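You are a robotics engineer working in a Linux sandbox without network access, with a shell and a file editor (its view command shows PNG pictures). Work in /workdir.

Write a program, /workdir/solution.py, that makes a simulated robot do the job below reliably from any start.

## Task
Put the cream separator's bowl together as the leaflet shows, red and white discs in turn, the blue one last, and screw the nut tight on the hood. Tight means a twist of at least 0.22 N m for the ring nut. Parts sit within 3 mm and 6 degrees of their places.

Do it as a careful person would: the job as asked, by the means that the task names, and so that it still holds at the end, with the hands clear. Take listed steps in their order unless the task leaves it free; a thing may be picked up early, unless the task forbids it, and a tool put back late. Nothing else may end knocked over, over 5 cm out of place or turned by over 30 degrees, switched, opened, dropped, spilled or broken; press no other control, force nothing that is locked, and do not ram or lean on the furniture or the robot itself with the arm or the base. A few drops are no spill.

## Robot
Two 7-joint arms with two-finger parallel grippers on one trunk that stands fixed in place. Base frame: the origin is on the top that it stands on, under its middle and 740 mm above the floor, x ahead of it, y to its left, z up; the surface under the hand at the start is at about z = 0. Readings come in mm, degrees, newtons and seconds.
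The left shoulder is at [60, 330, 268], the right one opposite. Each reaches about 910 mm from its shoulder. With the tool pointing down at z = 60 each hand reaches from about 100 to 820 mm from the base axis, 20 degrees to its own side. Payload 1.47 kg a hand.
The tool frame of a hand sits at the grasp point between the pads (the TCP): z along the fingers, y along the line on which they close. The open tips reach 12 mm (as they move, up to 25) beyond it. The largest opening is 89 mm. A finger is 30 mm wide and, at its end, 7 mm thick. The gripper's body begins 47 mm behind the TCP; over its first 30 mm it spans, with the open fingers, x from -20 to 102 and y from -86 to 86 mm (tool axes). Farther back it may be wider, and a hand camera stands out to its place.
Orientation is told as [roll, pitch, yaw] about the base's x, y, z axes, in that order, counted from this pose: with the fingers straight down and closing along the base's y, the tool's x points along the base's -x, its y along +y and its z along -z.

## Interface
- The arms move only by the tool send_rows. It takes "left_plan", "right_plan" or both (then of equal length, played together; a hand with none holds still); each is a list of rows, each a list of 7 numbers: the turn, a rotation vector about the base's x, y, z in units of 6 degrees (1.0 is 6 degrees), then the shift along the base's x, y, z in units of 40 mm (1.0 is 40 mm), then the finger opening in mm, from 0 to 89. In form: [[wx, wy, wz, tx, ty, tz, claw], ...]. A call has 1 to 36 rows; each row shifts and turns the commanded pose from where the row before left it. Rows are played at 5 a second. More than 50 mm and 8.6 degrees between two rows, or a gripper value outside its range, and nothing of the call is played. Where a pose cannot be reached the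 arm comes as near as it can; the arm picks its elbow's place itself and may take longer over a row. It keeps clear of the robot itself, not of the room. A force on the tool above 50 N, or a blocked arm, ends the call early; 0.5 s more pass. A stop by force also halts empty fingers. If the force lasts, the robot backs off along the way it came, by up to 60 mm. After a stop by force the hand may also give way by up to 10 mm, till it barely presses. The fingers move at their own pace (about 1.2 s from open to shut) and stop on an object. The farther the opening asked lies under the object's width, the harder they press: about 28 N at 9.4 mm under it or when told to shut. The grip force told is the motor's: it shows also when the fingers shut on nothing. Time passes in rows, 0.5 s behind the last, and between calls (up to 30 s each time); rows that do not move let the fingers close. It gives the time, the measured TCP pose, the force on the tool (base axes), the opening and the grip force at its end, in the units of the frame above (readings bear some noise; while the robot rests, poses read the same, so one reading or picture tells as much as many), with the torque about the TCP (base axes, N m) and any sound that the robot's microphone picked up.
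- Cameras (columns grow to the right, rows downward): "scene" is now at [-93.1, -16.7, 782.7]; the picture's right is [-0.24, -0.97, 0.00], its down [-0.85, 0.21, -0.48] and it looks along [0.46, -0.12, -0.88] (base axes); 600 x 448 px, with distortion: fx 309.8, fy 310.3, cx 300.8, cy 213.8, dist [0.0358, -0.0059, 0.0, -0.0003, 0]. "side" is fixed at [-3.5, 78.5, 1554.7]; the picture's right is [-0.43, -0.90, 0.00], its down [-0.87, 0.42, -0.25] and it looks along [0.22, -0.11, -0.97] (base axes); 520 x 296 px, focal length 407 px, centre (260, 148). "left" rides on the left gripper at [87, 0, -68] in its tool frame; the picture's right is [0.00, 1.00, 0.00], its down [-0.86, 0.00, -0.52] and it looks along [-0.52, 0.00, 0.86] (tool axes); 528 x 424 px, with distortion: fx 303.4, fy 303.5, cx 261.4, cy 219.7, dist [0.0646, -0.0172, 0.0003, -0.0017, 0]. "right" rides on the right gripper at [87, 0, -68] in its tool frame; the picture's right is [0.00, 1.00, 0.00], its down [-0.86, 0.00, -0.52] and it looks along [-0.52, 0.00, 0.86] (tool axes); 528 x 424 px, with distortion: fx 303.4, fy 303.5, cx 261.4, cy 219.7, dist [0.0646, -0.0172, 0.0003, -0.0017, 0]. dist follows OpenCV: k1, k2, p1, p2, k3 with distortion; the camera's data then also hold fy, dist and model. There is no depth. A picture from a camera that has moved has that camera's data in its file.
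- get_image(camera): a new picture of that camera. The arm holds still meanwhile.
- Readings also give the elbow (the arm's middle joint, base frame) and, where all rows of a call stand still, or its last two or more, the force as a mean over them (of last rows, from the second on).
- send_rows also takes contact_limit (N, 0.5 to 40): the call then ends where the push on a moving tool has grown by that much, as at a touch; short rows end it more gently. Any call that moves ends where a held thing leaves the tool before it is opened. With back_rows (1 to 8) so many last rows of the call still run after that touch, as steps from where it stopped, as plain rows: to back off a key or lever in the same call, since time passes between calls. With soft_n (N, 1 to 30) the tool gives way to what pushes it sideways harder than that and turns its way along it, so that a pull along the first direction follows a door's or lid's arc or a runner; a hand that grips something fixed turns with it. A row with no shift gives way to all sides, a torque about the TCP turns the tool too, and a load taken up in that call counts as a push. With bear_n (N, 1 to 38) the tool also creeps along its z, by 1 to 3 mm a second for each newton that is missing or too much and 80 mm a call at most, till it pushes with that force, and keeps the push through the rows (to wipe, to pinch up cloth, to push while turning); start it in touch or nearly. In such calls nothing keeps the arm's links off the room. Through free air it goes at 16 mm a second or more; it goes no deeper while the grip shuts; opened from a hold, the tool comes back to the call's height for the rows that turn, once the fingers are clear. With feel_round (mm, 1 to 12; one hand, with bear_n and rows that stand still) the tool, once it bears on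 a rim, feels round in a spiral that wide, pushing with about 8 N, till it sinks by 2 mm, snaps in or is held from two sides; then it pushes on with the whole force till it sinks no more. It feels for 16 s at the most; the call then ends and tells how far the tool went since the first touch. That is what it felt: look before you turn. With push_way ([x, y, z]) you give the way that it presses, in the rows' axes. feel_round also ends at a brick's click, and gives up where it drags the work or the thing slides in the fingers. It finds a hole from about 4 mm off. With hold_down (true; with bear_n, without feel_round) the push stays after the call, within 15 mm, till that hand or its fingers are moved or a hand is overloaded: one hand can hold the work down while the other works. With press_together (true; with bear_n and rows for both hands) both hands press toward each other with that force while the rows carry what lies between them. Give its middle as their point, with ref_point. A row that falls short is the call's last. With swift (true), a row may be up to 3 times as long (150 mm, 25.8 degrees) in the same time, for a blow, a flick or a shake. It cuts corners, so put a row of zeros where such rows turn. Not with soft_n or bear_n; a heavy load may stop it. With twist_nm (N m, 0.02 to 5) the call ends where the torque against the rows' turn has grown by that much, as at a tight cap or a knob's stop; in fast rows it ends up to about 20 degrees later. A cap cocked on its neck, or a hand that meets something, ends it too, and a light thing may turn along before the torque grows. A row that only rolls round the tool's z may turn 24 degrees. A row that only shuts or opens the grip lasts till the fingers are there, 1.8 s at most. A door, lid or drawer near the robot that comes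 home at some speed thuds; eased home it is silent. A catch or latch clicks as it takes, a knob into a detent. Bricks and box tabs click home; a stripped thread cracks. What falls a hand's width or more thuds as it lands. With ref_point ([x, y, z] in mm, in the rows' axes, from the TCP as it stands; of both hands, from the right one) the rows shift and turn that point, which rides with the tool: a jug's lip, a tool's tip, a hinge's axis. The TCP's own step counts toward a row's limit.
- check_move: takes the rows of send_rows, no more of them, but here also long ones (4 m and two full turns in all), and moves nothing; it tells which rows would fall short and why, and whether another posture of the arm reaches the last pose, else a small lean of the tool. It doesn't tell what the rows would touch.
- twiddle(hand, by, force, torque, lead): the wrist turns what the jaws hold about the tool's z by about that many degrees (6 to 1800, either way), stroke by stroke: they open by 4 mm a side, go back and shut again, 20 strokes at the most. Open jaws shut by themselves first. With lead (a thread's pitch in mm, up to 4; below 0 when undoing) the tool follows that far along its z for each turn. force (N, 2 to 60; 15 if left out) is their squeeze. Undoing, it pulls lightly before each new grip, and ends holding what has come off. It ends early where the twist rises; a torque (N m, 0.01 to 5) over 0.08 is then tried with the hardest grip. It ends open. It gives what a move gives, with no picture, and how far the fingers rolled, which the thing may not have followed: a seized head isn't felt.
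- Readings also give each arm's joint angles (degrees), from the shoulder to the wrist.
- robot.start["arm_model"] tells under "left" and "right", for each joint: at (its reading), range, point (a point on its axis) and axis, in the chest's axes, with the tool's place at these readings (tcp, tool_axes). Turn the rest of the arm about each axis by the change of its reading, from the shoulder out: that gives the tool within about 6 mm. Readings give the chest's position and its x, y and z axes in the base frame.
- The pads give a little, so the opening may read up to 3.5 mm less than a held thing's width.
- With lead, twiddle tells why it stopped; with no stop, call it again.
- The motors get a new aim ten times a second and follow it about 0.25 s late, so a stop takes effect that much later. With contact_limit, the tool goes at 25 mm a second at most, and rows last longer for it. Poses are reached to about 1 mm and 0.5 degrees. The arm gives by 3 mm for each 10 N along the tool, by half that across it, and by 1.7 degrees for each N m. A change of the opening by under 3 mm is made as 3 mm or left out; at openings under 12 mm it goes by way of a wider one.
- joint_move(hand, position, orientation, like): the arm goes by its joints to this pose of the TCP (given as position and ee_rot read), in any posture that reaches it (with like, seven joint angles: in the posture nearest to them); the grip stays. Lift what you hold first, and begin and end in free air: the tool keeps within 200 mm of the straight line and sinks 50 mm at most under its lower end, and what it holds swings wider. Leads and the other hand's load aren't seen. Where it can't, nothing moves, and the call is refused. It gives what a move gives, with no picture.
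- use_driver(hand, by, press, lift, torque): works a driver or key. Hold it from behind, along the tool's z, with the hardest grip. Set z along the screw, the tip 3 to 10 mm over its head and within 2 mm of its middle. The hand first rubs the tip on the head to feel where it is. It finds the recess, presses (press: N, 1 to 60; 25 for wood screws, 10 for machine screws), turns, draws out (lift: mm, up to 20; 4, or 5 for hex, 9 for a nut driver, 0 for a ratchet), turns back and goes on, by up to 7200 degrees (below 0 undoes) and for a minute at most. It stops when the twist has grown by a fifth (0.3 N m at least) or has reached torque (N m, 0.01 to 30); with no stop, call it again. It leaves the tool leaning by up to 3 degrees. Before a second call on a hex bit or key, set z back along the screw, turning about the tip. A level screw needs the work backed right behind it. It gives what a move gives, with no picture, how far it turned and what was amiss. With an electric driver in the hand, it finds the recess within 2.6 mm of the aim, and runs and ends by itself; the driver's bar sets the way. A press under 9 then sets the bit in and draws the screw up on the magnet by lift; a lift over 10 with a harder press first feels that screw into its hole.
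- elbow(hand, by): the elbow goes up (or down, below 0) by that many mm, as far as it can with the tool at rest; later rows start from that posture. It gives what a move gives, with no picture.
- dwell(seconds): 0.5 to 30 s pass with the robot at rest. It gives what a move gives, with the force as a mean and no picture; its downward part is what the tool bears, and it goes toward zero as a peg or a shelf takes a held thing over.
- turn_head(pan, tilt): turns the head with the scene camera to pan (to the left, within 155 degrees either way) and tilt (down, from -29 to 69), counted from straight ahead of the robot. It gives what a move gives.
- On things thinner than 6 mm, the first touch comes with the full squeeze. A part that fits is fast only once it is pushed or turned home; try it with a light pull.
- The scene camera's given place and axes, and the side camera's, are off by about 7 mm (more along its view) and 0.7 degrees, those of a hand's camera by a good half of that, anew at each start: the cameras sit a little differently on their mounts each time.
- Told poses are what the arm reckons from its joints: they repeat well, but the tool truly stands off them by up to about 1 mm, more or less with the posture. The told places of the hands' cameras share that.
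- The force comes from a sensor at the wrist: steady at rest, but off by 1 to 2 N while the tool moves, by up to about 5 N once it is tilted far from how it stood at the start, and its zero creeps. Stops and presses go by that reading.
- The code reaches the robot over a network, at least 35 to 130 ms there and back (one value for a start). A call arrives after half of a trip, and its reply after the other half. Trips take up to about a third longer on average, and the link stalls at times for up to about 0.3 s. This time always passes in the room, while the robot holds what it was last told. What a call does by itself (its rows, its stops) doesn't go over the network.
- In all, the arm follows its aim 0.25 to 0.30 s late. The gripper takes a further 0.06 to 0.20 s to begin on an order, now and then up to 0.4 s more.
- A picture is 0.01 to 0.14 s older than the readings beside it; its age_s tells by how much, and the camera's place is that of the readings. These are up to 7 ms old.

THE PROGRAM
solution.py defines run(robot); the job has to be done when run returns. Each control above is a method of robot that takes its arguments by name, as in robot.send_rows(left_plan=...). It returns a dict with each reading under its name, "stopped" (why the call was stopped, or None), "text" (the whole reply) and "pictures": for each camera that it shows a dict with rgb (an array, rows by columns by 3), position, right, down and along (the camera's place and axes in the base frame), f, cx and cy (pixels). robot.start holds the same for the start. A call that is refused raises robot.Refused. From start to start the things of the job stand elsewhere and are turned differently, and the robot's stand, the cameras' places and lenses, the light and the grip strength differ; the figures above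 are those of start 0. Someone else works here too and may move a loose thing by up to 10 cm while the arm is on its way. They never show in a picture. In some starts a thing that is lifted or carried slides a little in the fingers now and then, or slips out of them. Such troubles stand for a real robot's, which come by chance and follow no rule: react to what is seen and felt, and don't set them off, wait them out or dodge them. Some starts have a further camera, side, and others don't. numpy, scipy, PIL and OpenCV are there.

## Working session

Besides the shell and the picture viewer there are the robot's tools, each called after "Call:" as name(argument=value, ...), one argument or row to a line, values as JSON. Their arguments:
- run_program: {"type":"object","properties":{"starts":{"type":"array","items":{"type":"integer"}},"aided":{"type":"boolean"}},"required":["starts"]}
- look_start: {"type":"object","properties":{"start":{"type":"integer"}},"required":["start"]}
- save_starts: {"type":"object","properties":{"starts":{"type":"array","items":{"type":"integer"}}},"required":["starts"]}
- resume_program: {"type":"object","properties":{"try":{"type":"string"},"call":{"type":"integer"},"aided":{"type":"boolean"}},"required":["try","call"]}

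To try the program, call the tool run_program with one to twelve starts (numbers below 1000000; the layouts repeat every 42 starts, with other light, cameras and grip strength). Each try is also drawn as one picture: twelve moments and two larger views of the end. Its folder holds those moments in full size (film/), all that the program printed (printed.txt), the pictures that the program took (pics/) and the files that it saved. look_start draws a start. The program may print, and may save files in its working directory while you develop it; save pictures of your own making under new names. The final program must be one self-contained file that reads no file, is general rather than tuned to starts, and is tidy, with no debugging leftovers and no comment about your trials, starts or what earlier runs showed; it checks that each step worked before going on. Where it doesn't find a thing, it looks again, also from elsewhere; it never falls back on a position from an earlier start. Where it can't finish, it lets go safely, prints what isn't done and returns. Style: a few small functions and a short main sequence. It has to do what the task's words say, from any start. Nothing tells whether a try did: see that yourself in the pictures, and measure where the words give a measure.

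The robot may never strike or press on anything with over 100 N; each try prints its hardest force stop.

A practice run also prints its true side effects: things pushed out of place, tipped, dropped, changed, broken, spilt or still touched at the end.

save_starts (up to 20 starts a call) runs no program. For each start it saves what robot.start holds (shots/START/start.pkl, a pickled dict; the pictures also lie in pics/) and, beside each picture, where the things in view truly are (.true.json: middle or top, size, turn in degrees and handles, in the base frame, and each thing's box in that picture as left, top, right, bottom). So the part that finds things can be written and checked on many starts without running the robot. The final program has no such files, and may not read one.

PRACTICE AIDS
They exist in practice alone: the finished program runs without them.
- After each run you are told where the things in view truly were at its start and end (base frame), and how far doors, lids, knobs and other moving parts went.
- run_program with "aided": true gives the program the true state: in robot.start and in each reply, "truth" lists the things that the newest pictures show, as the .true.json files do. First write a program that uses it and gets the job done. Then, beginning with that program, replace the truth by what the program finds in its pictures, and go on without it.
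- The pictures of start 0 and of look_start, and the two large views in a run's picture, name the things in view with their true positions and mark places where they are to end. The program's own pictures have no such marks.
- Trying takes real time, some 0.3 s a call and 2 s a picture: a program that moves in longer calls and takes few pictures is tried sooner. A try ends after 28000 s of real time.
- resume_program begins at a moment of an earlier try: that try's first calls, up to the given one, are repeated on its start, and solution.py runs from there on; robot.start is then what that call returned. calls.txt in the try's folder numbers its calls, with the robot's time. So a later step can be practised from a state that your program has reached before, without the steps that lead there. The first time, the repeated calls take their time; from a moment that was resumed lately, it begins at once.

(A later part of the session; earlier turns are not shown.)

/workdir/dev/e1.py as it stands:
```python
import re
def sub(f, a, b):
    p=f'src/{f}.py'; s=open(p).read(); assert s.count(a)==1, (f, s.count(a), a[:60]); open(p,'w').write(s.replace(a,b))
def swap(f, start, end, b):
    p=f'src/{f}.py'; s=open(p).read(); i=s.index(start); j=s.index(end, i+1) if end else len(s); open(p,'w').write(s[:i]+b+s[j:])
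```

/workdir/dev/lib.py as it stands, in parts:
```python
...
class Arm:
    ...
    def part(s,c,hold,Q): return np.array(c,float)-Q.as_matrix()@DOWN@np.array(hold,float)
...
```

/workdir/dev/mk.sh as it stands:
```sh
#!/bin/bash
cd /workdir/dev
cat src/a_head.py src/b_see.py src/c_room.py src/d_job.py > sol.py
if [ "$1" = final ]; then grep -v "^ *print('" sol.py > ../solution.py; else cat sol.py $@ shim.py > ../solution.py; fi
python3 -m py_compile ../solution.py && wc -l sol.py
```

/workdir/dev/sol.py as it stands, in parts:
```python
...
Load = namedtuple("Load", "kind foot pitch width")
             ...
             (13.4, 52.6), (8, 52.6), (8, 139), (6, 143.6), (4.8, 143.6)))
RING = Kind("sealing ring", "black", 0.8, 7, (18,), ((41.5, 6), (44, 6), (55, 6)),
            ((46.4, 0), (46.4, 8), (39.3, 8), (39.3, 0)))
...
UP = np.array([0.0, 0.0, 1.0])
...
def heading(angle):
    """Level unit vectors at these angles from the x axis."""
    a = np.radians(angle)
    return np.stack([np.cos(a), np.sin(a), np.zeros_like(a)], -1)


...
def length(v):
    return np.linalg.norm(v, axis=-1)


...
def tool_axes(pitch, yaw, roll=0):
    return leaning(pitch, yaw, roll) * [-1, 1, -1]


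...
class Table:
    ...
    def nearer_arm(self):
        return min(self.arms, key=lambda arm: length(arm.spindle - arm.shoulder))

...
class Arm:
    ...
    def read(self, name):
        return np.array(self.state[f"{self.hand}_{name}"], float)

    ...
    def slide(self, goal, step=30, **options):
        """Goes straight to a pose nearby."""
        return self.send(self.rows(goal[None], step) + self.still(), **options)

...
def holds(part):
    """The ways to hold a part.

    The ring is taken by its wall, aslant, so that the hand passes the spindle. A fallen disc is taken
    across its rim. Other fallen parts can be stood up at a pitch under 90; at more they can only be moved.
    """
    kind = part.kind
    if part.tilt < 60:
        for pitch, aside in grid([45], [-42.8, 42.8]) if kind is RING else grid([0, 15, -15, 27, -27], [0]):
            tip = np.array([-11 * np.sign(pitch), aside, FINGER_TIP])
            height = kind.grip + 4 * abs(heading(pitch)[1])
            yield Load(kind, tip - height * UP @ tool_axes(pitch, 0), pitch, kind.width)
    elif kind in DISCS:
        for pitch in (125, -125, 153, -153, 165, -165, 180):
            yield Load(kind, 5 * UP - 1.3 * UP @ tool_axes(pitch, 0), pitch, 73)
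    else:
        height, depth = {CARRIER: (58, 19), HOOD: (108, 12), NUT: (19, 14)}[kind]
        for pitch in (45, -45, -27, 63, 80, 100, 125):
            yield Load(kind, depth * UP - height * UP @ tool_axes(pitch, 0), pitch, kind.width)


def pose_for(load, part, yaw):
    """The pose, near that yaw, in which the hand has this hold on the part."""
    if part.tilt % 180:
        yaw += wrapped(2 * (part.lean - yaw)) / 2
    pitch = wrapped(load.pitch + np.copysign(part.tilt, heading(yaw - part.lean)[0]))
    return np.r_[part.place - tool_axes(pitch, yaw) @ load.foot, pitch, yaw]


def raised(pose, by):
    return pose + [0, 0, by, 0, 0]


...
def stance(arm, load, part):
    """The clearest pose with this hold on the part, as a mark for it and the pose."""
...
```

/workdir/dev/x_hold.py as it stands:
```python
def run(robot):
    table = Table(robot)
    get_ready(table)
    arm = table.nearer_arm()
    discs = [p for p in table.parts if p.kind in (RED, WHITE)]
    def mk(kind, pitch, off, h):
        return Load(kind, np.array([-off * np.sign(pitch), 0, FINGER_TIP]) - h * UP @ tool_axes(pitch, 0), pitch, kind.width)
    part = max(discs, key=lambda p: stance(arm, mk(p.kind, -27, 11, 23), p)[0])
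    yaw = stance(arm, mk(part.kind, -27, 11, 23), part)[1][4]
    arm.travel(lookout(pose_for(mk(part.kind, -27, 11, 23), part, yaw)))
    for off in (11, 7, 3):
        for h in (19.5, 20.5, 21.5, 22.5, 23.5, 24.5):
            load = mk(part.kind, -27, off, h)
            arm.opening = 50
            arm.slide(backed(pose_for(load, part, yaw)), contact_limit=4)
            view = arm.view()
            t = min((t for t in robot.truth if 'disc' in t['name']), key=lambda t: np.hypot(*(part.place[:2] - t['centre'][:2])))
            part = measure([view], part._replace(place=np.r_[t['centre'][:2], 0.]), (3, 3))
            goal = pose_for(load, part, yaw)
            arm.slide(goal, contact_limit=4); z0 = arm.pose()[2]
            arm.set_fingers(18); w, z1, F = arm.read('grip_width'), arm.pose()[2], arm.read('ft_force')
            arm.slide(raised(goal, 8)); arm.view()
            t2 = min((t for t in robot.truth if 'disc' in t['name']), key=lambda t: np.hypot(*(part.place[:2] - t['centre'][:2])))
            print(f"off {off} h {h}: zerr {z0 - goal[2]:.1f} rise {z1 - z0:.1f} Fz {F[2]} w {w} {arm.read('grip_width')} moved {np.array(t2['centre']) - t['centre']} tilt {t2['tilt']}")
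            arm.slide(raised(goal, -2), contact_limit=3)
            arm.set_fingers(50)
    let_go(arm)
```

```bash
cd /workdir/runs && show(){ grep -B7 -A2 -F "[$2] pick>grip>set_f" $1/log.txt | sed -E 's/ E \[[^]]*\]//' | cut -c1-200; echo; }; show 034_start1287 146; show 034_start1272 292; show 028_start0 230; show 031_start431 268;  grep -B3 -E "grip>set_fingers.* w 1[0-9]\." 034_start1272/log.txt 034_start1267/log.txt -h | sed -E 's/ E \[[^]]*\]//' | cut -c1-170
```

```text
[141] travel>reach>follow t257 r [ 119.6 -162.3  199.7] [  -0.1  -26.9 -109.4] F [-0.1 -0.1  0.2] w 88.8 J [ 52 -35  17 150   6  90  -9] 
[142] pick>look_closely>view p033 []
seen red disc [ 110.4 -185.3    0. ] ev 4.3
[143] pick>grip>slide t262 r [ 118.6 -162.1   95.3] [  -0.1  -27.  -109.5] F [ 0.1 -0.3  0.4] w 50.0 J [ 51 -23  21 161   8  68  -7] 
[144] pick>grip>view p034 []
last look red disc [ 110.4 -185.8    0. ] ev 4.6
[145] pick>grip>slide t266 r [ 110.5 -183.9   50.6] [   0.   -27.  -109.5] F [ 0.1 -0.2  0.4] w 50.0 J [ 51 -19  22 168   8  57  -6] 
[146] pick>grip>set_fingers t268 r [ 111.3 -181.4   54.7] [   0.2  -26.7 -109.3] F [ 0.2 -0.4  3.5] w 18.1 J [ 51 -20  22 167   8  58  -6] stopped in row 1 (right hand): the held thing left the tool
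[147] let_go>release>set_fingers t270 r [ 111.2 -181.1   54.6] [   0.3  -26.7 -109.3] F [ 0.  -0.3  0.3] w 48.0 J [ 51 -20  22 167   8  58  -6] 
[148] pick>let_go>slide t272 r [ 111.4 -181.6  220.1] [   0.2  -26.7 -109.2] F [ 0.1 -0.1  0.2] w 48.0 J [ 52 -42  16 151   6  96 -10] 

[287] travel>reach>follow t507 l [121.2 169.1 200.6] [  0.1 -26.8 111.1] F [ 1.4  0.1 -0.5] w 88.7 J [ 47 -37  19 151   7  91 -10] 
[288] pick>look_closely>view p069 []
seen white disc [112.7 190.5   0. ] ev 3.6
[289] pick>grip>slide t513 l [121.4 167.7  94.7] [  0.2 -26.9 110.6] F [ 1.1  0.1 -0.4] w 50.0 J [ 47 -25  24 162   9  68  -8] 
[290] pick>grip>view p070 []
last look white disc [112.8 190.5   0. ] ev 5.1
[291] pick>grip>slide t516 l [113.1 189.4  51.3] [ -0.1 -27.4 110.7] F [ 1.1 -0.3 -0.5] w 50.0 J [ 47 -20  25 168  10  58  -8] 
[292] pick>grip>set_fingers t518 l [113.3 186.1  54.8] [ -0.4 -26.5 110.7] F [0.9 0.  1.6] w 18.0 J [ 47 -21  25 168  10  59  -8] stopped in row 1 (left hand): the held thing left the tool
[293] let_go>release>set_fingers t519 l [113.3 186.1  54.8] [ -0.4 -26.6 110.7] F [ 1.  -0.1 -0.4] w 48.1 J [ 47 -21  25 168  10  59  -8] 
[294] pick>let_go>slide t521 l [113.9 186.3 220. ] [  0.1 -26.3 110.5] F [ 1.  -0.3 -0.7] w 48.1 J [ 48 -43  17 152   7  97 -12] 

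[225] pick>travel>follow t403 r [ 145.6 -472.5  199.7] [  0.2 -27.1 120.5] F [-0.1  0.3 -0.4] w 88.7 J [-30 -40 -26 152 -10  93  16] 
[226] pick>look_closely>view p050 [('smooth disc', [135.0, -455.0, 13.0], 0, 0.0)]
seen white disc [ 134.3 -455.1    0. ] ev 3.9
[227] pick>grip>slide t409 r [ 146.7 -476.4   95.1] [  0.2 -27.2 120.5] F [-0.1  0.3 -0.2] w 50.0 J [-29 -27 -32 162 -13  70  12] 
[228] pick>grip>view p051 [('smooth disc', [135.0, -455.0, 13.0], 0, 0.0)]
last look white disc [ 134.5 -454.4    0. ] ev 4.9
[229] pick>grip>slide t412 r [ 134.9 -456.2   51.1] [ -0.2 -26.9 120.7] F [-0.2  0.3 -0.3] w 50.0 J [-29 -23 -34 169 -14  59  11] 
[230] pick>grip>set_fingers t414 r [ 136.6 -459.2   55.1] [ -0.1 -26.4 120.9] F [0.1 0.2 1.2] w 18.1 J [-30 -24 -34 169 -15  60  12] stopped in row 1 (right hand): the held thing left the tool
[231] let_go>release>set_fingers t415 r [ 136.6 -459.2   55. ] [ -0.1 -26.4 120.9] F [-0.2  0.3 -0.6] w 48.1 J [-30 -24 -34 169 -14  60  12] 
[232] pick>let_go>slide t417 r [ 136.5 -458.6  219.9] [ -0.1 -26.3 120.9] F [-0.3  0.3 -0.5] w 48.1 J [-32 -46 -22 152  -9  98  16] 

[263] pick>travel>follow t457 r [ 256.  -299.2  200.4] [  0.3 -26.7 162.3] F [-0.3 -0.4  0.3] w 88.3 J [ -1 -31   0 149   8  88  15] 
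[264] pick>look_closely>view p058 [('smooth disc', [233.0, -289.0, 13.0], 0, 0.0)]
seen white disc [ 234.1 -289.3    0. ] ev 4.3
[265] pick>grip>slide t464 r [ 257.  -297.    95.4] [ -0.3 -26.8 162.6] F [-0.2 -0.5  0.6] w 50.4 J [  0 -19   1 159   9  66  12] 
[266] pick>grip>view p059 [('smooth disc', [233.0, -289.0, 13.0], 0, 0.0)]
last look white disc [ 233.6 -289.4    0. ] ev 4.3
[267] pick>grip>slide t467 r [ 235.  -289.9   50.8] [  0.2 -27.3 162.4] F [-0.5 -0.4  0.4] w 50.4 J [  1 -14   2 165  12  56  12] 
[268] pick>grip>set_fingers t470 r [ 238.4 -290.    55. ] [  0.  -26.6 162.4] F [-0.2 -0.2  2.3] w 17.6 J [  1 -15   2 164  11  56  12] stopped in row 1 (right hand): the held thing left the tool
[269] let_go>release>set_fingers t471 r [ 237.9 -290.1   54.7] [  0.  -26.6 162.4] F [-0.3 -0.3  0.1] w 47.6 J [  1 -15   2 164  11  56  12] 
[270] pick>let_go>slide t473 r [ 237.7 -290.4  219.6] [  0.  -26.6 162.4] F [-0.5 -0.5  0.2] w 47.6 J [  0 -36   1 149   9  92  17] 

[170] pick>grip>view p041 []
last look white disc [124.8 186.2   0. ] ev 4.4
[171] pick>grip>slide t301 l [125.2 184.3  50.5] [ -0.1 -27.2 114.3] F [ 0.9 -0.3 -0.4] w 50.0 J [ 45 -18  23 166   8  57  -6] 
[172] pick>grip>set_fingers t303 l [127.1 180.8  54.7] [ -0.2 -26.4 114.4] F [ 1.5 -3.2 14.6] w 13.7 J [ 45 -19  23 166   8  58  -6] 
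--
[260] pick>grip>view p062 []
last look white disc [115.  184.8   0. ] ev 4.4
[261] pick>grip>slide t464 l [116.1 183.1  50.5] [  0.  -27.1 111.2] F [ 1.2 -0.4 -0.2] w 50.0 J [ 46 -19  25 167   9  58  -7] 
[262] pick>grip>set_fingers t466 l [116.7 180.7  53.9] [ -0.3 -26.9 111.3] F [ 1.5 -1.6  7.1] w 18.4 J [ 46 -19  25 167   9  58  -7] 
--
[290] pick>grip>view p070 []
last look white disc [112.8 190.5   0. ] ev 5.1
[291] pick>grip>slide t516 l [113.1 189.4  51.3] [ -0.1 -27.4 110.7] F [ 1.1 -0.3 -0.5] w 50.0 J [ 47 -20  25 168  10  58  -8] 
[292] pick>grip>set_fingers t518 l [113.3 186.1  54.8] [ -0.4 -26.5 110.7] F [0.9 0.  1.6] w 18.0 J [ 47 -21  25 168  10  59  -8] stopped in row 1 (left hand): the held t
--
[360] pick>grip>view p086 []
last look white disc [112.6 193.    0. ] ev 4.3
[361] pick>grip>slide t641 l [113.4 191.4  50.3] [  0.1 -26.9 111.2] F [ 1.4 -0.3 -0.3] w 50.4 J [ 47 -21  25 169  10  58  -8] 
[362] pick>grip>set_fingers t643 l [114.7 187.5  54.2] [ -0.3 -26.4 111.3] F [ 2.6 -2.9 10.2] w 16.4 J [ 47 -21  25 168  10  58  -8] 
--
[179] pick>grip>view p043 []
last look white disc [ 218.4 -314.6    0. ] ev 5.0
[180] pick>grip>slide t306 r [ 220.1 -314.7   49.9] [  -0.1  -26.8 -174.6] F [ 0.9 -0.7 -0.7] w 49.9 J [ 15 -17 -10 167  -3  56   3] 
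[181] pick>grip>set_fingers t307 r [ 220.1 -314.7   49.9] [  -0.1  -26.8 -174.6] F [ 0.9 -0.7 -0.7] w 18.0 J [ 15 -17 -10 167  -3  56   3] 
```

```bash
cd /workdir/dev && python3 - <<'EOF'
s=open('x_hold.py').read()
s=s.replace("    arm = table.nearer_arm()\n","")
s=s.replace("    part = max(discs, key=lambda p: stance(arm, mk(p.kind, -27, 11, 23), p)[0])\n","    part, arm = min(((p, a) for p in discs for a in table.arms), key=lambda o: length((o[0].place - o[1].shoulder)[:2]))\n")
s=s.replace("for off in (11, 7, 3):\n        for h in (19.5, 20.5, 21.5, 22.5, 23.5, 24.5):","for h in (20.5, 21.5, 22.5, 23.5, 24.5):\n        for off in (11, 8, 5):")
s=s.replace("arm.slide(raised(goal, -2), contact_limit=3)","arm.slide(raised(home, -2), contact_limit=3); part = part._replace(place=spot)")
s=s.replace("            goal = pose_for(load, part, yaw)\n","            goal = pose_for(load, part, yaw); home = pose_for(load, part._replace(place=spot), yaw)\n")
s=s.replace("    for h in (20.5","    spot = part.place\n    for h in (20.5")
open('x_hold.py','w').write(s)
EOF
./mk.sh x_hold.py
```

```text
1064 sol.py
```

Call:
run_program(
  starts=[1272,1287],
  aided=true,
)

```text
start 1272: the program ran to its end; ended at 292 s after 195 calls; force stops 0; side effects: none; picture: runs/036_start1272/film.png
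truly, at the start (base frame, mm): sealing ring middle [194.0, -184.0, 4.0], turned -18.0 degrees; disc carrier middle [317.0, -48.0, 42.0], turned 85.0 degrees; ribbed disc middle [128.0, -62.0, 13.0], turned 127.0 degrees; smooth disc middle [549.0, -464.0, 13.0], turned 54.0 degrees; ribbed disc middle [697.0, -276.0, 13.0], turned 24.0 degrees; smooth disc middle [124.0, 187.0, 13.0], turned 133.0 degrees; ribbed disc middle [277.0, 68.0, 13.0], turned 53.0 degrees; smooth disc middle [828.0, -452.0, 13.0], turned 66.0 degrees; cream disc middle [309.0, 187.0, 18.0], turned 30.0 degrees; bowl hood middle [467.0, -299.0, 52.0], turned -40.0 degrees; ring nut middle [342.0, -326.0, 8.0], turned 146.0 degrees; separator leaflet middle [557.0, 33.0, 133.0], turned -50.0 degrees
truly, at the end (base frame, mm): sealing ring middle [194.0, -184.0, 4.0], turned -18.0 degrees; disc carrier middle [317.0, -48.0, 42.0], turned 85.0 degrees; ribbed disc middle [128.0, -62.0, 13.0], turned 127.0 degrees; smooth disc middle [549.0, -464.0, 13.0], turned 54.0 degrees; ribbed disc middle [697.0, -276.0, 13.0], turned 24.0 degrees; smooth disc middle [116.0, 204.0, 13.0], turned 132.0 degrees; ribbed disc middle [277.0, 68.0, 13.0], turned 53.0 degrees; smooth disc middle [828.0, -452.0, 13.0], turned 66.0 degrees; cream disc middle [309.0, 187.0, 18.0], turned 30.0 degrees; bowl hood middle [467.0, -299.0, 52.0], turned -40.0 degrees; ring nut middle [342.0, -326.0, 8.0], turned 146.0 degrees
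off 11 h 20.5: zerr 0.4 rise 0.0 Fz 0.2 w 32.0 32.0 moved [ 1. -1.  8.] tilt 0
off 8 h 20.5: zerr 0.4 rise 0.7 Fz 4.8 w 32.0 32.0 moved [-1.  0.  6.] tilt 0
off 5 h 20.5: zerr 0.3 rise 1.2 Fz 3.8 w 32.0 32.0 moved [0. 0. 5.] tilt 0
off 11 h 21.5: zerr -0.0 rise 0.1 Fz 0.4 w 32.0 32.0 moved [ 0. -1.  7.] tilt 0
off 8 h 21.5: zerr 0.4 rise 0.1 Fz 0.1 w 32.0 32.0 moved [ 0. -1.  8.] tilt 0
off 5 h 21.5: zerr 0.3 rise 0.3 Fz 2.9 w 32.0 32.0 moved [0. 0. 6.] tilt 1
off 11 h 22.5: zerr 0.1 rise 0.1 Fz 0.0 w 32.0 32.0 moved [0. 0. 8.] tilt 0
off 8 h 22.5: zerr -0.7 rise 0.1 Fz 0.0 w 32.0 32.0 moved [-1.  0.  9.] tilt 1
off 5 h 22.5: zerr -0.3 rise 0.1 Fz 0.3 w 32.0 32.0 moved [-1.  0.  8.] tilt 0
off 11 h 23.5: zerr -0.2 rise 0.0 Fz 0.2 w 32.0 32.0 moved [0. 0. 8.] tilt 0
off 8 h 23.5: zerr 0.4 rise -0.1 Fz -0.1 w 32.0 32.0 moved [0. 0. 8.] tilt 1
off 5 h 23.5: zerr 0.1 rise 0.0 Fz -0.1 w 32.0 32.0 moved [0. 0. 8.] tilt 0
off 11 h 24.5: zerr 0.2 rise 3.5 Fz 1.7 w 17.6 17.6 moved [-1.  0.  0.] tilt 0
off 8 h 24.5: zerr -0.5 rise 2.7 Fz 11.7 w 20.0 17.6 moved [-5.  9.  0.] tilt 0
off 5 h 24.5: zerr 0.4 rise 4.0 Fz 0.8 w 14.4 18.4 moved [-2.  3.  0.] tilt 0

start 1287: the program ran to its end; ended at 314 s after 202 calls; force stops 0; side effects: none; picture: runs/036_start1287/film.png
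truly, at the start (base frame, mm): sealing ring middle [271.0, -47.0, 4.0], turned 43.0 degrees; disc carrier middle [458.0, -171.0, 42.0], turned -30.0 degrees; ribbed disc middle [289.0, 115.0, 13.0], turned -6.0 degrees; smooth disc middle [424.0, -517.0, 13.0], turned -88.0 degrees; ribbed disc middle [111.0, -186.0, 13.0], turned -123.0 degrees; smooth disc middle [403.0, 29.0, 13.0], turned -135.0 degrees; ribbed disc middle [348.0, 282.0, 13.0], turned -164.0 degrees; smooth disc middle [281.0, -453.0, 13.0], turned 9.0 degrees; cream disc middle [528.0, 202.0, 18.0], turned 89.0 degrees; bowl hood middle [419.0, -300.0, 52.0], turned -28.0 degrees; ring nut middle [311.0, -292.0, 8.0], turned 42.0 degrees; separator leaflet middle [659.0, -180.0, 133.0], turned -91.0 degrees
truly, at the end (base frame, mm): sealing ring middle [271.0, -47.0, 4.0], turned 43.0 degrees; disc carrier middle [458.0, -171.0, 42.0], turned -30.0 degrees; ribbed disc middle [289.0, 115.0, 13.0], turned -6.0 degrees; smooth disc middle [424.0, -517.0, 13.0], turned -88.0 degrees; ribbed disc middle [107.0, -184.0, 13.0], turned -112.0 degrees; smooth disc middle [403.0, 29.0, 13.0], turned -135.0 degrees; ribbed disc middle [348.0, 282.0, 13.0], turned -164.0 degrees; smooth disc middle [281.0, -453.0, 13.0], turned 9.0 degrees; cream disc middle [528.0, 202.0, 18.0], turned 89.0 degrees; bowl hood middle [419.0, -300.0, 52.0], turned -28.0 degrees; ring nut middle [311.0, -292.0, 8.0], turned 42.0 degrees
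off 11 h 20.5: zerr -0.0 rise 0.1 Fz 0.7 w 32.1 32.1 moved [-1.  0.  8.] tilt 0
off 8 h 20.5: zerr -0.2 rise 1.1 Fz 2.6 w 32.1 32.1 moved [0. 0. 6.] tilt 0
off 5 h 20.5: zerr -0.2 rise 1.1 Fz 4.2 w 32.1 32.1 moved [-1. -2.  5.] tilt 1
off 11 h 21.5: zerr -0.7 rise 0.1 Fz 0.7 w 32.1 32.1 moved [0. 0. 9.] tilt 0
off 8 h 21.5: zerr -0.5 rise 0.1 Fz 1.0 w 32.1 32.1 moved [0. 0. 9.] tilt 0
off 5 h 21.5: zerr -0.3 rise 0.7 Fz 2.9 w 32.1 32.1 moved [-1.  0.  7.] tilt 1
off 11 h 22.5: zerr 0.5 rise 0.0 Fz 0.9 w 31.6 31.6 moved [0. 0. 7.] tilt 1
off 8 h 22.5: zerr -0.2 rise 0.1 Fz 0.6 w 31.6 31.6 moved [ 1. -1.  8.] tilt 0
off 5 h 22.5: zerr 0.3 rise 1.0 Fz 2.9 w 30.8 30.8 moved [ 0. -2.  5.] tilt 1
off 11 h 23.5: zerr -0.3 rise 0.3 Fz 1.5 w 30.8 30.8 moved [ 0. -1.  8.] tilt 0
off 8 h 23.5: zerr 0.7 rise 0.2 Fz 1.0 w 30.8 30.8 moved [0. 1. 6.] tilt 1
off 5 h 23.5: zerr -0.2 rise 0.1 Fz 0.7 w 30.8 30.8 moved [0. 1. 9.] tilt 1
off 11 h 24.5: zerr 0.2 rise 0.1 Fz 0.7 w 30.8 30.8 moved [1. 0. 7.] tilt 0
off 8 h 24.5: zerr -0.6 rise 0.1 Fz 0.6 w 30.8 30.8 moved [0. 1. 9.] tilt 0
off 5 h 24.5: zerr 0.2 rise 0.1 Fz 0.7 w 30.4 30.4 moved [0. 0. 7.] tilt 0
```

```bash
cd /workdir/dev && cat > ed.py <<'EOF'
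from e1 import *
sub('d_job','''            height = kind.grip + 4 * abs(heading(pitch)[1])
            yield Load(kind, tip - height * UP @ tool_axes(pitch, 0), pitch, kind.width)
''','''            yield Load(kind, tip - kind.grip * UP @ tool_axes(pitch, 0), pitch, kind.width)
''')
sub('a_head','"black", 0.8, 7','"black", 3.6, 7')
EOF
python3 ed.py && grep -n "\.grip\b" src/*.py && ./mk.sh
```

```text
src/d_job.py:13:            yield Load(kind, tip - kind.grip * UP @ tool_axes(pitch, 0), pitch, kind.width)
1063 sol.py
```

Call:
run_program(
  starts=[1272,1287,2101,2102,2106,2108,2110,2113,2116,2119,2122,2128],
)

```text
start 1272: the program ran to its end; ended at 863 s after 417 calls; force stops 0; side effects: none; picture: runs/037_start1272/film.png
truly, at the start (base frame, mm): sealing ring middle [194.0, -184.0, 4.0], turned -18.0 degrees; disc carrier middle [317.0, -48.0, 42.0], turned 85.0 degrees; ribbed disc middle [128.0, -62.0, 13.0], turned 127.0 degrees; smooth disc middle [549.0, -464.0, 13.0], turned 54.0 degrees; ribbed disc middle [697.0, -276.0, 13.0], turned 24.0 degrees; smooth disc middle [124.0, 187.0, 13.0], turned 133.0 degrees; ribbed disc middle [277.0, 68.0, 13.0], turned 53.0 degrees; smooth disc middle [828.0, -452.0, 13.0], turned 66.0 degrees; cream disc middle [309.0, 187.0, 18.0], turned 30.0 degrees; bowl hood middle [467.0, -299.0, 52.0], turned -40.0 degrees; ring nut middle [342.0, -326.0, 8.0], turned 146.0 degrees; separator leaflet middle [557.0, 33.0, 133.0], turned -50.0 degrees
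truly, at the end (base frame, mm): sealing ring middle [375.0, -191.0, 24.0], turned 72.0 degrees; disc carrier middle [375.0, -191.0, 76.0], turned 62.0 degrees; ribbed disc middle [375.0, -191.0, 87.0], turned 134.0 degrees; smooth disc middle [375.0, -191.0, 79.0], turned 104.0 degrees; ribbed disc middle [375.0, -191.0, 71.0], turned 44.0 degrees; smooth disc middle [376.0, -191.0, 63.0], turned 69.0 degrees; ribbed disc middle [375.0, -191.0, 55.0], turned 50.0 degrees; smooth disc middle [375.0, -191.0, 95.0], turned 47.0 degrees; cream disc middle [375.0, -191.0, 107.0], turned -20.0 degrees; bowl hood middle [375.0, -191.0, 80.0], turned -21.0 degrees; ring nut middle [375.0, -191.0, 140.0], turned 63.0 degrees; separator leaflet middle [557.0, 33.0, 133.0], turned -50.0 degrees

start 1287: the program ran to its end; ended at 799 s after 357 calls; force stops 0; side effects: none; picture: runs/037_start1287/film.png
truly, at the start (base frame, mm): sealing ring middle [271.0, -47.0, 4.0], turned 43.0 degrees; disc carrier middle [458.0, -171.0, 42.0], turned -30.0 degrees; ribbed disc middle [289.0, 115.0, 13.0], turned -6.0 degrees; smooth disc middle [424.0, -517.0, 13.0], turned -88.0 degrees; ribbed disc middle [111.0, -186.0, 13.0], turned -123.0 degrees; smooth disc middle [403.0, 29.0, 13.0], turned -135.0 degrees; ribbed disc middle [348.0, 282.0, 13.0], turned -164.0 degrees; smooth disc middle [281.0, -453.0, 13.0], turned 9.0 degrees; cream disc middle [528.0, 202.0, 18.0], turned 89.0 degrees; bowl hood middle [419.0, -300.0, 52.0], turned -28.0 degrees; ring nut middle [311.0, -292.0, 8.0], turned 42.0 degrees; separator leaflet middle [659.0, -180.0, 133.0], turned -91.0 degrees
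truly, at the end (base frame, mm): sealing ring middle [331.0, -150.0, 24.0], turned 53.0 degrees; ribbed disc middle [330.0, -150.0, 71.0], turned -24.0 degrees; smooth disc middle [329.0, -150.0, 79.0], turned -28.0 degrees; ribbed disc middle [329.0, -150.0, 55.0], turned -159.0 degrees; smooth disc middle [329.0, -150.0, 95.0], turned -154.0 degrees; ribbed disc middle [330.0, -150.0, 87.0], turned 145.0 degrees; smooth disc middle [330.0, -150.0, 63.0], turned 70.0 degrees; cream disc middle [330.0, -150.0, 107.0], turned 45.0 degrees; bowl hood middle [330.0, -150.0, 80.0], turned 0.0 degrees; ring nut middle [330.0, -150.0, 140.0], turned -41.0 degrees

start 2101: the program ran to its end; ended at 779 s after 366 calls; force stops 0; side effects: none; picture: runs/037_start2101/film.png
truly, at the start (base frame, mm): sealing ring middle [205.0, 17.0, 4.0], turned -38.0 degrees; disc carrier middle [350.0, 20.0, 42.0], turned -7.0 degrees; ribbed disc middle [312.0, 177.0, 13.0], turned 85.0 degrees; smooth disc middle [465.0, -314.0, 13.0], turned -103.0 degrees; ribbed disc middle [451.0, 15.0, 13.0], turned -73.0 degrees; smooth disc middle [556.0, 266.0, 13.0], turned 110.0 degrees; ribbed disc middle [292.0, 319.0, 13.0], turned 130.0 degrees; smooth disc middle [286.0, -259.0, 13.0], turned 31.0 degrees; cream disc middle [455.0, 361.0, 18.0], turned -95.0 degrees; bowl hood middle [278.0, -466.0, 52.0], turned -52.0 degrees; ring nut middle [99.0, -178.0, 8.0], turned 96.0 degrees; separator leaflet middle [643.0, -90.0, 133.0], turned -87.0 degrees
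truly, at the end (base frame, mm): sealing ring middle [330.0, -100.0, 24.0], turned -78.0 degrees; disc carrier middle [330.0, -100.0, 76.0], turned -17.0 degrees; ribbed disc middle [330.0, -100.0, 55.0], turned 58.0 degrees; smooth disc middle [330.0, -100.0, 95.0], turned -65.0 degrees; ribbed disc middle [330.0, -100.0, 87.0], turned -92.0 degrees; smooth disc middle [330.0, -101.0, 79.0], turned 58.0 degrees; ribbed disc middle [330.0, -100.0, 71.0], turned 76.0 degrees; smooth disc middle [330.0, -100.0, 63.0], turned 40.0 degrees; cream disc middle [329.0, -101.0, 107.0], turned -157.0 degrees; bowl hood middle [330.0, -101.0, 80.0], turned 21.0 degrees; ring nut middle [330.0, -100.0, 140.0], turned -32.0 degrees

start 2102: the program ran to its end; ended at 825 s after 396 calls; force stops 0; side effects: none; picture: runs/037_start2102/film.png
truly, at the start (base frame, mm): sealing ring middle [145.0, -4.0, 4.0], turned 65.0 degrees; disc carrier middle [365.0, 96.0, 42.0], turned 150.0 degrees; ribbed disc middle [255.0, 147.0, 13.0], turned -98.0 degrees; smooth disc middle [212.0, -174.0, 13.0], turned 77.0 degrees; ribbed disc middle [417.0, -333.0, 13.0], turned -171.0 degrees; smooth disc middle [501.0, 253.0, 13.0], turned -94.0 degrees; ribbed disc middle [136.0, 174.0, 13.0], turned -123.0 degrees; smooth disc middle [44.0, -167.0, 13.0], turned 157.0 degrees; cream disc middle [367.0, 289.0, 18.0], turned 79.0 degrees; bowl hood middle [346.0, -205.0, 52.0], turned -117.0 degrees; ring nut middle [321.0, -363.0, 8.0], turned 58.0 degrees; separator leaflet middle [578.0, -94.0, 133.0], turned -88.0 degrees
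truly, at the end (base frame, mm): sealing ring middle [280.0, -49.0, 24.0], turned 1.0 degrees; disc carrier middle [280.0, -50.0, 76.0], turned 127.0 degrees; ribbed disc middle [280.0, -50.0, 71.0], turned -115.0 degrees; smooth disc middle [281.0, -49.0, 79.0], turned 56.0 degrees; ribbed disc middle [281.0, -49.0, 87.0], turned -89.0 degrees; smooth disc middle [280.0, -50.0, 95.0], turned -145.0 degrees; ribbed disc middle [280.0, -50.0, 55.0], turned -79.0 degrees; smooth disc middle [280.0, -50.0, 63.0], turned 172.0 degrees; cream disc middle [280.0, -51.0, 107.0], turned 26.0 degrees; bowl hood middle [279.0, -50.0, 80.0], turned -89.0 degrees; ring nut middle [280.0, -50.0, 140.0], turned 27.0 degrees

start 2106: the program ran to its end; ended at 760 s after 357 calls; force stops 0; side effects: none; picture: runs/037_start2106/film.png
truly, at the start (base frame, mm): sealing ring middle [203.0, 257.0, 4.0], turned -15.0 degrees; disc carrier middle [434.0, 229.0, 42.0], turned -17.0 degrees; ribbed disc middle [209.0, 401.0, 13.0], turned 45.0 degrees; smooth disc middle [404.0, -100.0, 13.0], turned -38.0 degrees; ribbed disc middle [248.0, -336.0, 13.0], turned 120.0 degrees; smooth disc middle [450.0, 366.0, 13.0], turned -155.0 degrees; ribbed disc middle [305.0, 523.0, 13.0], turned -121.0 degrees; smooth disc middle [537.0, -232.0, 13.0], turned -35.0 degrees; cream disc middle [677.0, 406.0, 18.0], turned -67.0 degrees; bowl hood middle [401.0, -220.0, 52.0], turned 87.0 degrees; ring nut middle [442.0, 70.0, 8.0], turned -57.0 degrees; separator leaflet middle [646.0, 56.0, 133.0], turned -85.0 degrees
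truly, at the end (base frame, mm): sealing ring middle [331.0, 100.0, 24.0], turned -59.0 degrees; disc carrier middle [330.0, 100.0, 76.0], turned -43.0 degrees; ribbed disc middle [330.0, 100.0, 55.0], turned -10.0 degrees; smooth disc middle [330.0, 100.0, 95.0], turned -45.0 degrees; ribbed disc middle [330.0, 101.0, 87.0], turned 179.0 degrees; smooth disc middle [330.0, 100.0, 63.0], turned 159.0 degrees; ribbed disc middle [331.0, 100.0, 71.0], turned 160.0 degrees; smooth disc middle [330.0, 100.0, 79.0], turned 21.0 degrees; cream disc middle [330.0, 100.0, 107.0], turned -175.0 degrees; bowl hood middle [330.0, 101.0, 80.0], turned 127.0 degrees; ring nut middle [330.0, 100.0, 140.0], turned -152.0 degrees

start 2108: the program ran to its end; ended at 779 s after 375 calls; force stops 0; side effects: none; picture: runs/037_start2108/film.png
truly, at the start (base frame, mm): sealing ring middle [163.0, -126.0, 4.0], turned -85.0 degrees; disc carrier middle [474.0, -183.0, 42.0], turned 77.0 degrees; ribbed disc middle [216.0, 151.0, 13.0], turned -48.0 degrees; smooth disc middle [331.0, -428.0, 13.0], turned -170.0 degrees; ribbed disc middle [502.0, -528.0, 13.0], turned -142.0 degrees; smooth disc middle [436.0, 304.0, 13.0], turned -102.0 degrees; ribbed disc middle [398.0, -56.0, 13.0], turned -120.0 degrees; smooth disc middle [219.0, -286.0, 13.0], turned 164.0 degrees; cream disc middle [406.0, 101.0, 18.0], turned 70.0 degrees; bowl hood middle [333.0, -642.0, 52.0], turned 27.0 degrees; ring nut middle [429.0, -356.0, 8.0], turned -156.0 degrees; separator leaflet middle [649.0, -221.0, 133.0], turned -94.0 degrees
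truly, at the end (base frame, mm): sealing ring middle [330.0, -200.0, 24.0], turned 8.0 degrees; disc carrier middle [330.0, -200.0, 76.0], turned 84.0 degrees; ribbed disc middle [329.0, -200.0, 55.0], turned -92.0 degrees; smooth disc middle [330.0, -200.0, 79.0], turned -124.0 degrees; ribbed disc middle [329.0, -200.0, 87.0], turned -91.0 degrees; smooth disc middle [330.0, -201.0, 95.0], turned -161.0 degrees; ribbed disc middle [331.0, -199.0, 71.0], turned -133.0 degrees; smooth disc middle [329.0, -200.0, 63.0], turned -165.0 degrees; cream disc middle [330.0, -201.0, 107.0], turned 41.0 degrees; bowl hood middle [329.0, -200.0, 80.0], turned 101.0 degrees; ring nut middle [330.0, -200.0, 140.0], turned 145.0 degrees

start 2110: the program ran to its end; ended at 836 s after 389 calls; force stops 0; side effects: none; picture: runs/037_start2110/film.png
truly, at the start (base frame, mm): sealing ring middle [183.0, -49.0, 4.0], turned -25.0 degrees; disc carrier middle [485.0, 96.0, 42.0], turned 11.0 degrees; ribbed disc middle [366.0, 297.0, 13.0], turned 8.0 degrees; smooth disc middle [389.0, -454.0, 13.0], turned -78.0 degrees; ribbed disc middle [487.0, -307.0, 13.0], turned 108.0 degrees; smooth disc middle [491.0, 208.0, 13.0], turned 90.0 degrees; ribbed disc middle [351.0, 457.0, 13.0], turned 60.0 degrees; smooth disc middle [442.0, -106.0, 13.0], turned 169.0 degrees; cream disc middle [504.0, 402.0, 18.0], turned -141.0 degrees; bowl hood middle [257.0, -242.0, 52.0], turned 10.0 degrees; ring nut middle [310.0, 154.0, 8.0], turned 110.0 degrees; separator leaflet middle [655.0, -14.0, 133.0], turned -88.0 degrees
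truly, at the end (base frame, mm): sealing ring middle [330.0, 0.0, 24.0], turned 55.0 degrees; disc carrier middle [330.0, 0.0, 76.0], turned -12.0 degrees; ribbed disc middle [331.0, -1.0, 87.0], turned -45.0 degrees; smooth disc middle [330.0, 0.0, 95.0], turned -6.0 degrees; ribbed disc middle [330.0, 0.0, 55.0], turned 163.0 degrees; smooth disc middle [330.0, 0.0, 63.0], turned 93.0 degrees; ribbed disc middle [329.0, 0.0, 71.0], turned -12.0 degrees; smooth disc middle [330.0, 0.0, 79.0], turned -170.0 degrees; cream disc middle [330.0, -1.0, 107.0], turned 159.0 degrees; bowl hood middle [330.0, 1.0, 80.0], turned 36.0 degrees; ring nut middle [330.0, 0.0, 140.0], turned 11.0 degrees

start 2113: the program ran to its end; ended at 803 s after 380 calls; force stops 0; side effects: none; picture: runs/037_start2113/film.png
truly, at the start (base frame, mm): sealing ring middle [221.0, 186.0, 4.0], turned 95.0 degrees; disc carrier middle [460.0, 111.0, 42.0], turned -1.0 degrees; ribbed disc middle [335.0, 290.0, 13.0], turned 116.0 degrees; smooth disc middle [154.0, -232.0, 13.0], turned -158.0 degrees; ribbed disc middle [318.0, -227.0, 13.0], turned 75.0 degrees; smooth disc middle [407.0, 409.0, 13.0], turned -41.0 degrees; ribbed disc middle [460.0, 555.0, 13.0], turned -177.0 degrees; smooth disc middle [167.0, -107.0, 13.0], turned -147.0 degrees; cream disc middle [200.0, 576.0, 18.0], turned 24.0 degrees; bowl hood middle [442.0, -390.0, 52.0], turned 1.0 degrees; ring nut middle [333.0, -63.0, 8.0], turned 10.0 degrees; separator leaflet middle [623.0, 3.0, 133.0], turned -94.0 degrees
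truly, at the end (base frame, mm): sealing ring middle [330.0, 100.0, 24.0], turned 77.0 degrees; disc carrier middle [330.0, 100.0, 76.0], turned -13.0 degrees; ribbed disc middle [330.0, 100.0, 55.0], turned 79.0 degrees; smooth disc middle [331.0, 100.0, 79.0], turned -146.0 degrees; ribbed disc middle [330.0, 100.0, 71.0], turned 111.0 degrees; smooth disc middle [330.0, 100.0, 63.0], turned -95.0 degrees; ribbed disc middle [330.0, 100.0, 87.0], turned 114.0 degrees; smooth disc middle [330.0, 100.0, 95.0], turned -154.0 degrees; cream disc middle [330.0, 100.0, 107.0], turned -76.0 degrees; bowl hood middle [331.0, 99.0, 80.0], turned 68.0 degrees; ring nut middle [330.0, 100.0, 140.0], turned -65.0 degrees

start 2116: the program ran to its end; ended at 873 s after 405 calls; force stops 0; side effects: none; picture: runs/037_start2116/film.png
truly, at the start (base frame, mm): sealing ring middle [157.0, -8.0, 4.0], turned -77.0 degrees; disc carrier middle [410.0, 7.0, 42.0], turned 118.0 degrees; ribbed disc middle [117.0, 150.0, 13.0], turned 71.0 degrees; smooth disc middle [396.0, -262.0, 13.0], turned 107.0 degrees; ribbed disc middle [547.0, -496.0, 13.0], turned -78.0 degrees; smooth disc middle [359.0, 351.0, 13.0], turned 11.0 degrees; ribbed disc middle [364.0, 175.0, 13.0], turned 59.0 degrees; smooth disc middle [524.0, -307.0, 13.0], turned -63.0 degrees; cream disc middle [475.0, 266.0, 18.0], turned 10.0 degrees; bowl hood middle [219.0, -432.0, 52.0], turned -158.0 degrees; ring nut middle [247.0, -164.0, 8.0], turned -156.0 degrees; separator leaflet middle [626.0, -18.0, 133.0], turned -90.0 degrees
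truly, at the end (base frame, mm): sealing ring middle [330.0, -100.0, 24.0], turned -31.0 degrees; disc carrier middle [330.0, -100.0, 76.0], turned 113.0 degrees; ribbed disc middle [330.0, -100.0, 87.0], turned 85.0 degrees; smooth disc middle [331.0, -100.0, 79.0], turned 136.0 degrees; ribbed disc middle [331.0, -100.0, 71.0], turned -19.0 degrees; smooth disc middle [330.0, -100.0, 95.0], turned -46.0 degrees; ribbed disc middle [330.0, -100.0, 55.0], turned 27.0 degrees; smooth disc middle [331.0, -99.0, 63.0], turned -103.0 degrees; cream disc middle [330.0, -100.0, 107.0], turned -49.0 degrees; bowl hood middle [330.0, -101.0, 80.0], turned -86.0 degrees; ring nut middle [330.0, -100.0, 140.0], turned -24.0 degrees

start 2119: the program ran to its end; ended at 776 s after 362 calls; force stops 0; side effects: none; picture: runs/037_start2119/film.png
truly, at the start (base frame, mm): sealing ring middle [161.0, -87.0, 4.0], turned -115.0 degrees; disc carrier middle [400.0, -30.0, 42.0], turned 148.0 degrees; ribbed disc middle [285.0, 13.0, 13.0], turned -9.0 degrees; smooth disc middle [209.0, -299.0, 13.0], turned -164.0 degrees; ribbed disc middle [256.0, -446.0, 13.0], turned 2.0 degrees; smooth disc middle [511.0, 115.0, 13.0], turned 174.0 degrees; ribbed disc middle [264.0, 161.0, 13.0], turned -82.0 degrees; smooth disc middle [260.0, -609.0, 13.0], turned 95.0 degrees; cream disc middle [454.0, 297.0, 18.0], turned 60.0 degrees; bowl hood middle [358.0, -283.0, 52.0], turned 96.0 degrees; ring nut middle [421.0, -135.0, 8.0], turned 125.0 degrees; separator leaflet middle [589.0, -248.0, 133.0], turned -93.0 degrees
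truly, at the end (base frame, mm): sealing ring middle [279.0, -150.0, 24.0], turned -71.0 degrees; disc carrier middle [280.0, -150.0, 76.0], turned 146.0 degrees; ribbed disc middle [280.0, -151.0, 71.0], turned -20.0 degrees; smooth disc middle [281.0, -151.0, 63.0], turned -87.0 degrees; ribbed disc middle [280.0, -150.0, 55.0], turned 74.0 degrees; smooth disc middle [281.0, -150.0, 79.0], turned 134.0 degrees; ribbed disc middle [281.0, -151.0, 87.0], turned -108.0 degrees; smooth disc middle [280.0, -150.0, 95.0], turned -172.0 degrees; cream disc middle [280.0, -151.0, 107.0], turned -1.0 degrees; bowl hood middle [280.0, -151.0, 80.0], turned 125.0 degrees; ring nut middle [280.0, -150.0, 140.0], turned 47.0 degrees

start 2122: the program ran to its end; ended at 818 s after 369 calls; force stops 0; side effects: none; picture: runs/037_start2122/film.png
truly, at the start (base frame, mm): sealing ring middle [251.0, -57.0, 4.0], turned 29.0 degrees; disc carrier middle [459.0, -225.0, 42.0], turned 150.0 degrees; ribbed disc middle [271.0, 120.0, 13.0], turned 125.0 degrees; smooth disc middle [190.0, -491.0, 13.0], turned -19.0 degrees; ribbed disc middle [472.0, -503.0, 13.0], turned -64.0 degrees; smooth disc middle [342.0, 228.0, 13.0], turned 88.0 degrees; ribbed disc middle [598.0, 238.0, 13.0], turned 13.0 degrees; smooth disc middle [387.0, -647.0, 13.0], turned -41.0 degrees; cream disc middle [531.0, 74.0, 18.0], turned -4.0 degrees; bowl hood middle [389.0, -346.0, 52.0], turned 67.0 degrees; ring nut middle [251.0, -396.0, 8.0], turned 155.0 degrees; separator leaflet middle [624.0, -200.0, 133.0], turned -90.0 degrees
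truly, at the end (base frame, mm): sealing ring middle [330.0, -200.0, 24.0], turned -114.0 degrees; disc carrier middle [330.0, -200.0, 76.0], turned 150.0 degrees; ribbed disc middle [330.0, -199.0, 71.0], turned 107.0 degrees; smooth disc middle [330.0, -200.0, 95.0], turned 58.0 degrees; ribbed disc middle [330.0, -200.0, 55.0], turned -9.0 degrees; smooth disc middle [330.0, -199.0, 63.0], turned 45.0 degrees; ribbed disc middle [330.0, -200.0, 87.0], turned -39.0 degrees; smooth disc middle [330.0, -200.0, 79.0], turned 28.0 degrees; cream disc middle [331.0, -199.0, 107.0], turned -28.0 degrees; bowl hood middle [330.0, -201.0, 80.0], turned 97.0 degrees; ring nut middle [330.0, -200.0, 140.0], turned 117.0 degrees

start 2128: the program ran to its end; ended at 934 s after 470 calls; force stops 0; side effects: none; picture: runs/037_start2128/film.png
truly, at the start (base frame, mm): sealing ring middle [166.0, 16.0, 4.0], turned -117.0 degrees; disc carrier middle [353.0, 56.0, 42.0], turned -169.0 degrees; ribbed disc middle [392.0, 180.0, 13.0], turned -120.0 degrees; smooth disc middle [166.0, -399.0, 13.0], turned 134.0 degrees; ribbed disc middle [238.0, -234.0, 13.0], turned -14.0 degrees; smooth disc middle [597.0, 163.0, 13.0], turned -17.0 degrees; ribbed disc middle [175.0, 153.0, 13.0], turned 11.0 degrees; smooth disc middle [283.0, -557.0, 13.0], turned -114.0 degrees; cream disc middle [521.0, 345.0, 18.0], turned -133.0 degrees; bowl hood middle [413.0, -445.0, 52.0], turned -111.0 degrees; ring nut middle [395.0, -218.0, 8.0], turned 59.0 degrees; separator leaflet middle [616.0, -180.0, 133.0], turned -96.0 degrees
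truly, at the end (base frame, mm): sealing ring middle [330.0, -100.0, 24.0], turned -83.0 degrees; disc carrier middle [330.0, -100.0, 76.0], turned 173.0 degrees; ribbed disc middle [330.0, -101.0, 71.0], turned -154.0 degrees; smooth disc middle [330.0, -101.0, 63.0], turned -165.0 degrees; ribbed disc middle [331.0, -101.0, 55.0], turned -3.0 degrees; smooth disc middle [330.0, -101.0, 95.0], turned -58.0 degrees; ribbed disc middle [331.0, -101.0, 87.0], turned -1.0 degrees; smooth disc middle [330.0, -100.0, 79.0], turned -29.0 degrees; cream disc middle [330.0, -101.0, 107.0], turned 161.0 degrees; bowl hood middle [330.0, -101.0, 80.0], turned -33.0 degrees; ring nut middle [330.0, -100.0, 140.0], turned -50.0 degrees
```

```bash
cd /workdir/dev && N=14 W=170 ./sm $(cd ../runs; ls -d 037_*)
```

```text
== 037_start1272: 14 plans, 0 unflips, lowers 1 1 1 1 1 1 1 1 1 1 1, torque 1/4
[79] pick>lift>slide t134 l [235.2 -200.9 150.1] [-0.3 45.1 54.6] w 0.0 STOP the held thing left the tool
last look white disc [543.9 -468.1 0.] ev -inf
[333] pick>lift>slide t581 l [307.9 188.5 190.8] [0.1 26.7 100.2] w 17.6 STOP the held thing left the tool
== 037_start1287: 11 plans, 0 unflips, lowers 1 1 1 1 1 1 1 1 1 1 1, torque 1/4
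== 037_start2101: 12 plans, 0 unflips, lowers 1 1 1 1 1 1 1 1 1 1 1, torque 1/4
set down [231. 1.5 30.9 -27. 242.7] 30.997609697376088
== 037_start2102: 12 plans, 1 unflips, lowers 1 1 1 1 1 1 1 1 1 1 1, torque 1/4
last look white disc [215.9 -175.2 0.] ev -inf
[267] pick>let_go>set_fingers t459 l [214.2 -171.8 217.8] [-0.1 0. 116.9] w 87.9 the right upper arm leant on something, up to 4 N
[269] park>reach>follow t462 l [281.9 85.1 245.] [0.2 0.1 129.2] w 88.8 the right upper arm leant on something, up to 4 N
== 037_start2106: 11 plans, 0 unflips, lowers 1 1 1 1 1 1 1 1 1 1 1, torque 1/4
== 037_start2108: 11 plans, 1 unflips, lowers 1 1 1 1 1 1 1 1 1 1 1, torque 1/4
== 037_start2110: 12 plans, 0 unflips, lowers 1 1 1 1 1 1 1 1 1 1 1, torque 1/4
last look red disc [366.2 302.8 0.] ev -inf
== 037_start2113: 12 plans, 1 unflips, lowers 1 1 1 1 1 1 1 1 1 1 1, torque 1/4
[327] pick>lift>slide t577 r [331.2 -62.8 193.8] [0.3 0.2 -135.5] w 21.7 heard: thud | STOP the held thing left the tool
== 037_start2116: 12 plans, 0 unflips, lowers 1 2 1 1 1 1 1 1 1 1 1, torque 1/4
last look white disc [359.1 351.3 0.] ev -inf
== 037_start2119: 11 plans, 0 unflips, lowers 1 3 1 1 1 1 1 1 1 1 1, torque 1/4
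== 037_start2122: 13 plans, 0 unflips, lowers 1 1 1 1 1 1 1 1 1 1 1, torque 1/4
set down [307.4 -63.3 31.1 -15. 227.2] 31.194417591009273
== 037_start2128: 15 plans, 0 unflips, lowers 1 1 1 1 1 1 1 1 1 1 1, torque 1/4
last look red disc [175.9 153.8 0.] ev -inf
[329] travel>reach>follow t557 r [416.8 -268.7 278.7] [0. 0.2 -175.5] w 28.8 heard: thud | STOP the held thing left the tool
rests False hood [328.6 -102.1 27.3] ev -inf
plan hood [482.4 13.2 42.3] tilt 90 lean -91 ev 5.1 [(-49, 'left', 100, 89), (-50, 'right', 100, 89), (-59, 'left', 125, 89)]
last look hood [482.4 17.7 40.] tilt 92 lean -91 ev -1.8
plan hood [482. 16.2 41.1] tilt 89 lean -91 ev 1.9 [(-49, 'right', 100, 89), (-52, 'left', 100, 89), (-58, 'left', 125, 89)]
[404] pick>lift>slide t692 r [479. -90.1 176.3] [-0.3 10. 88.9] w 28.8 STOP the held thing left the tool
```

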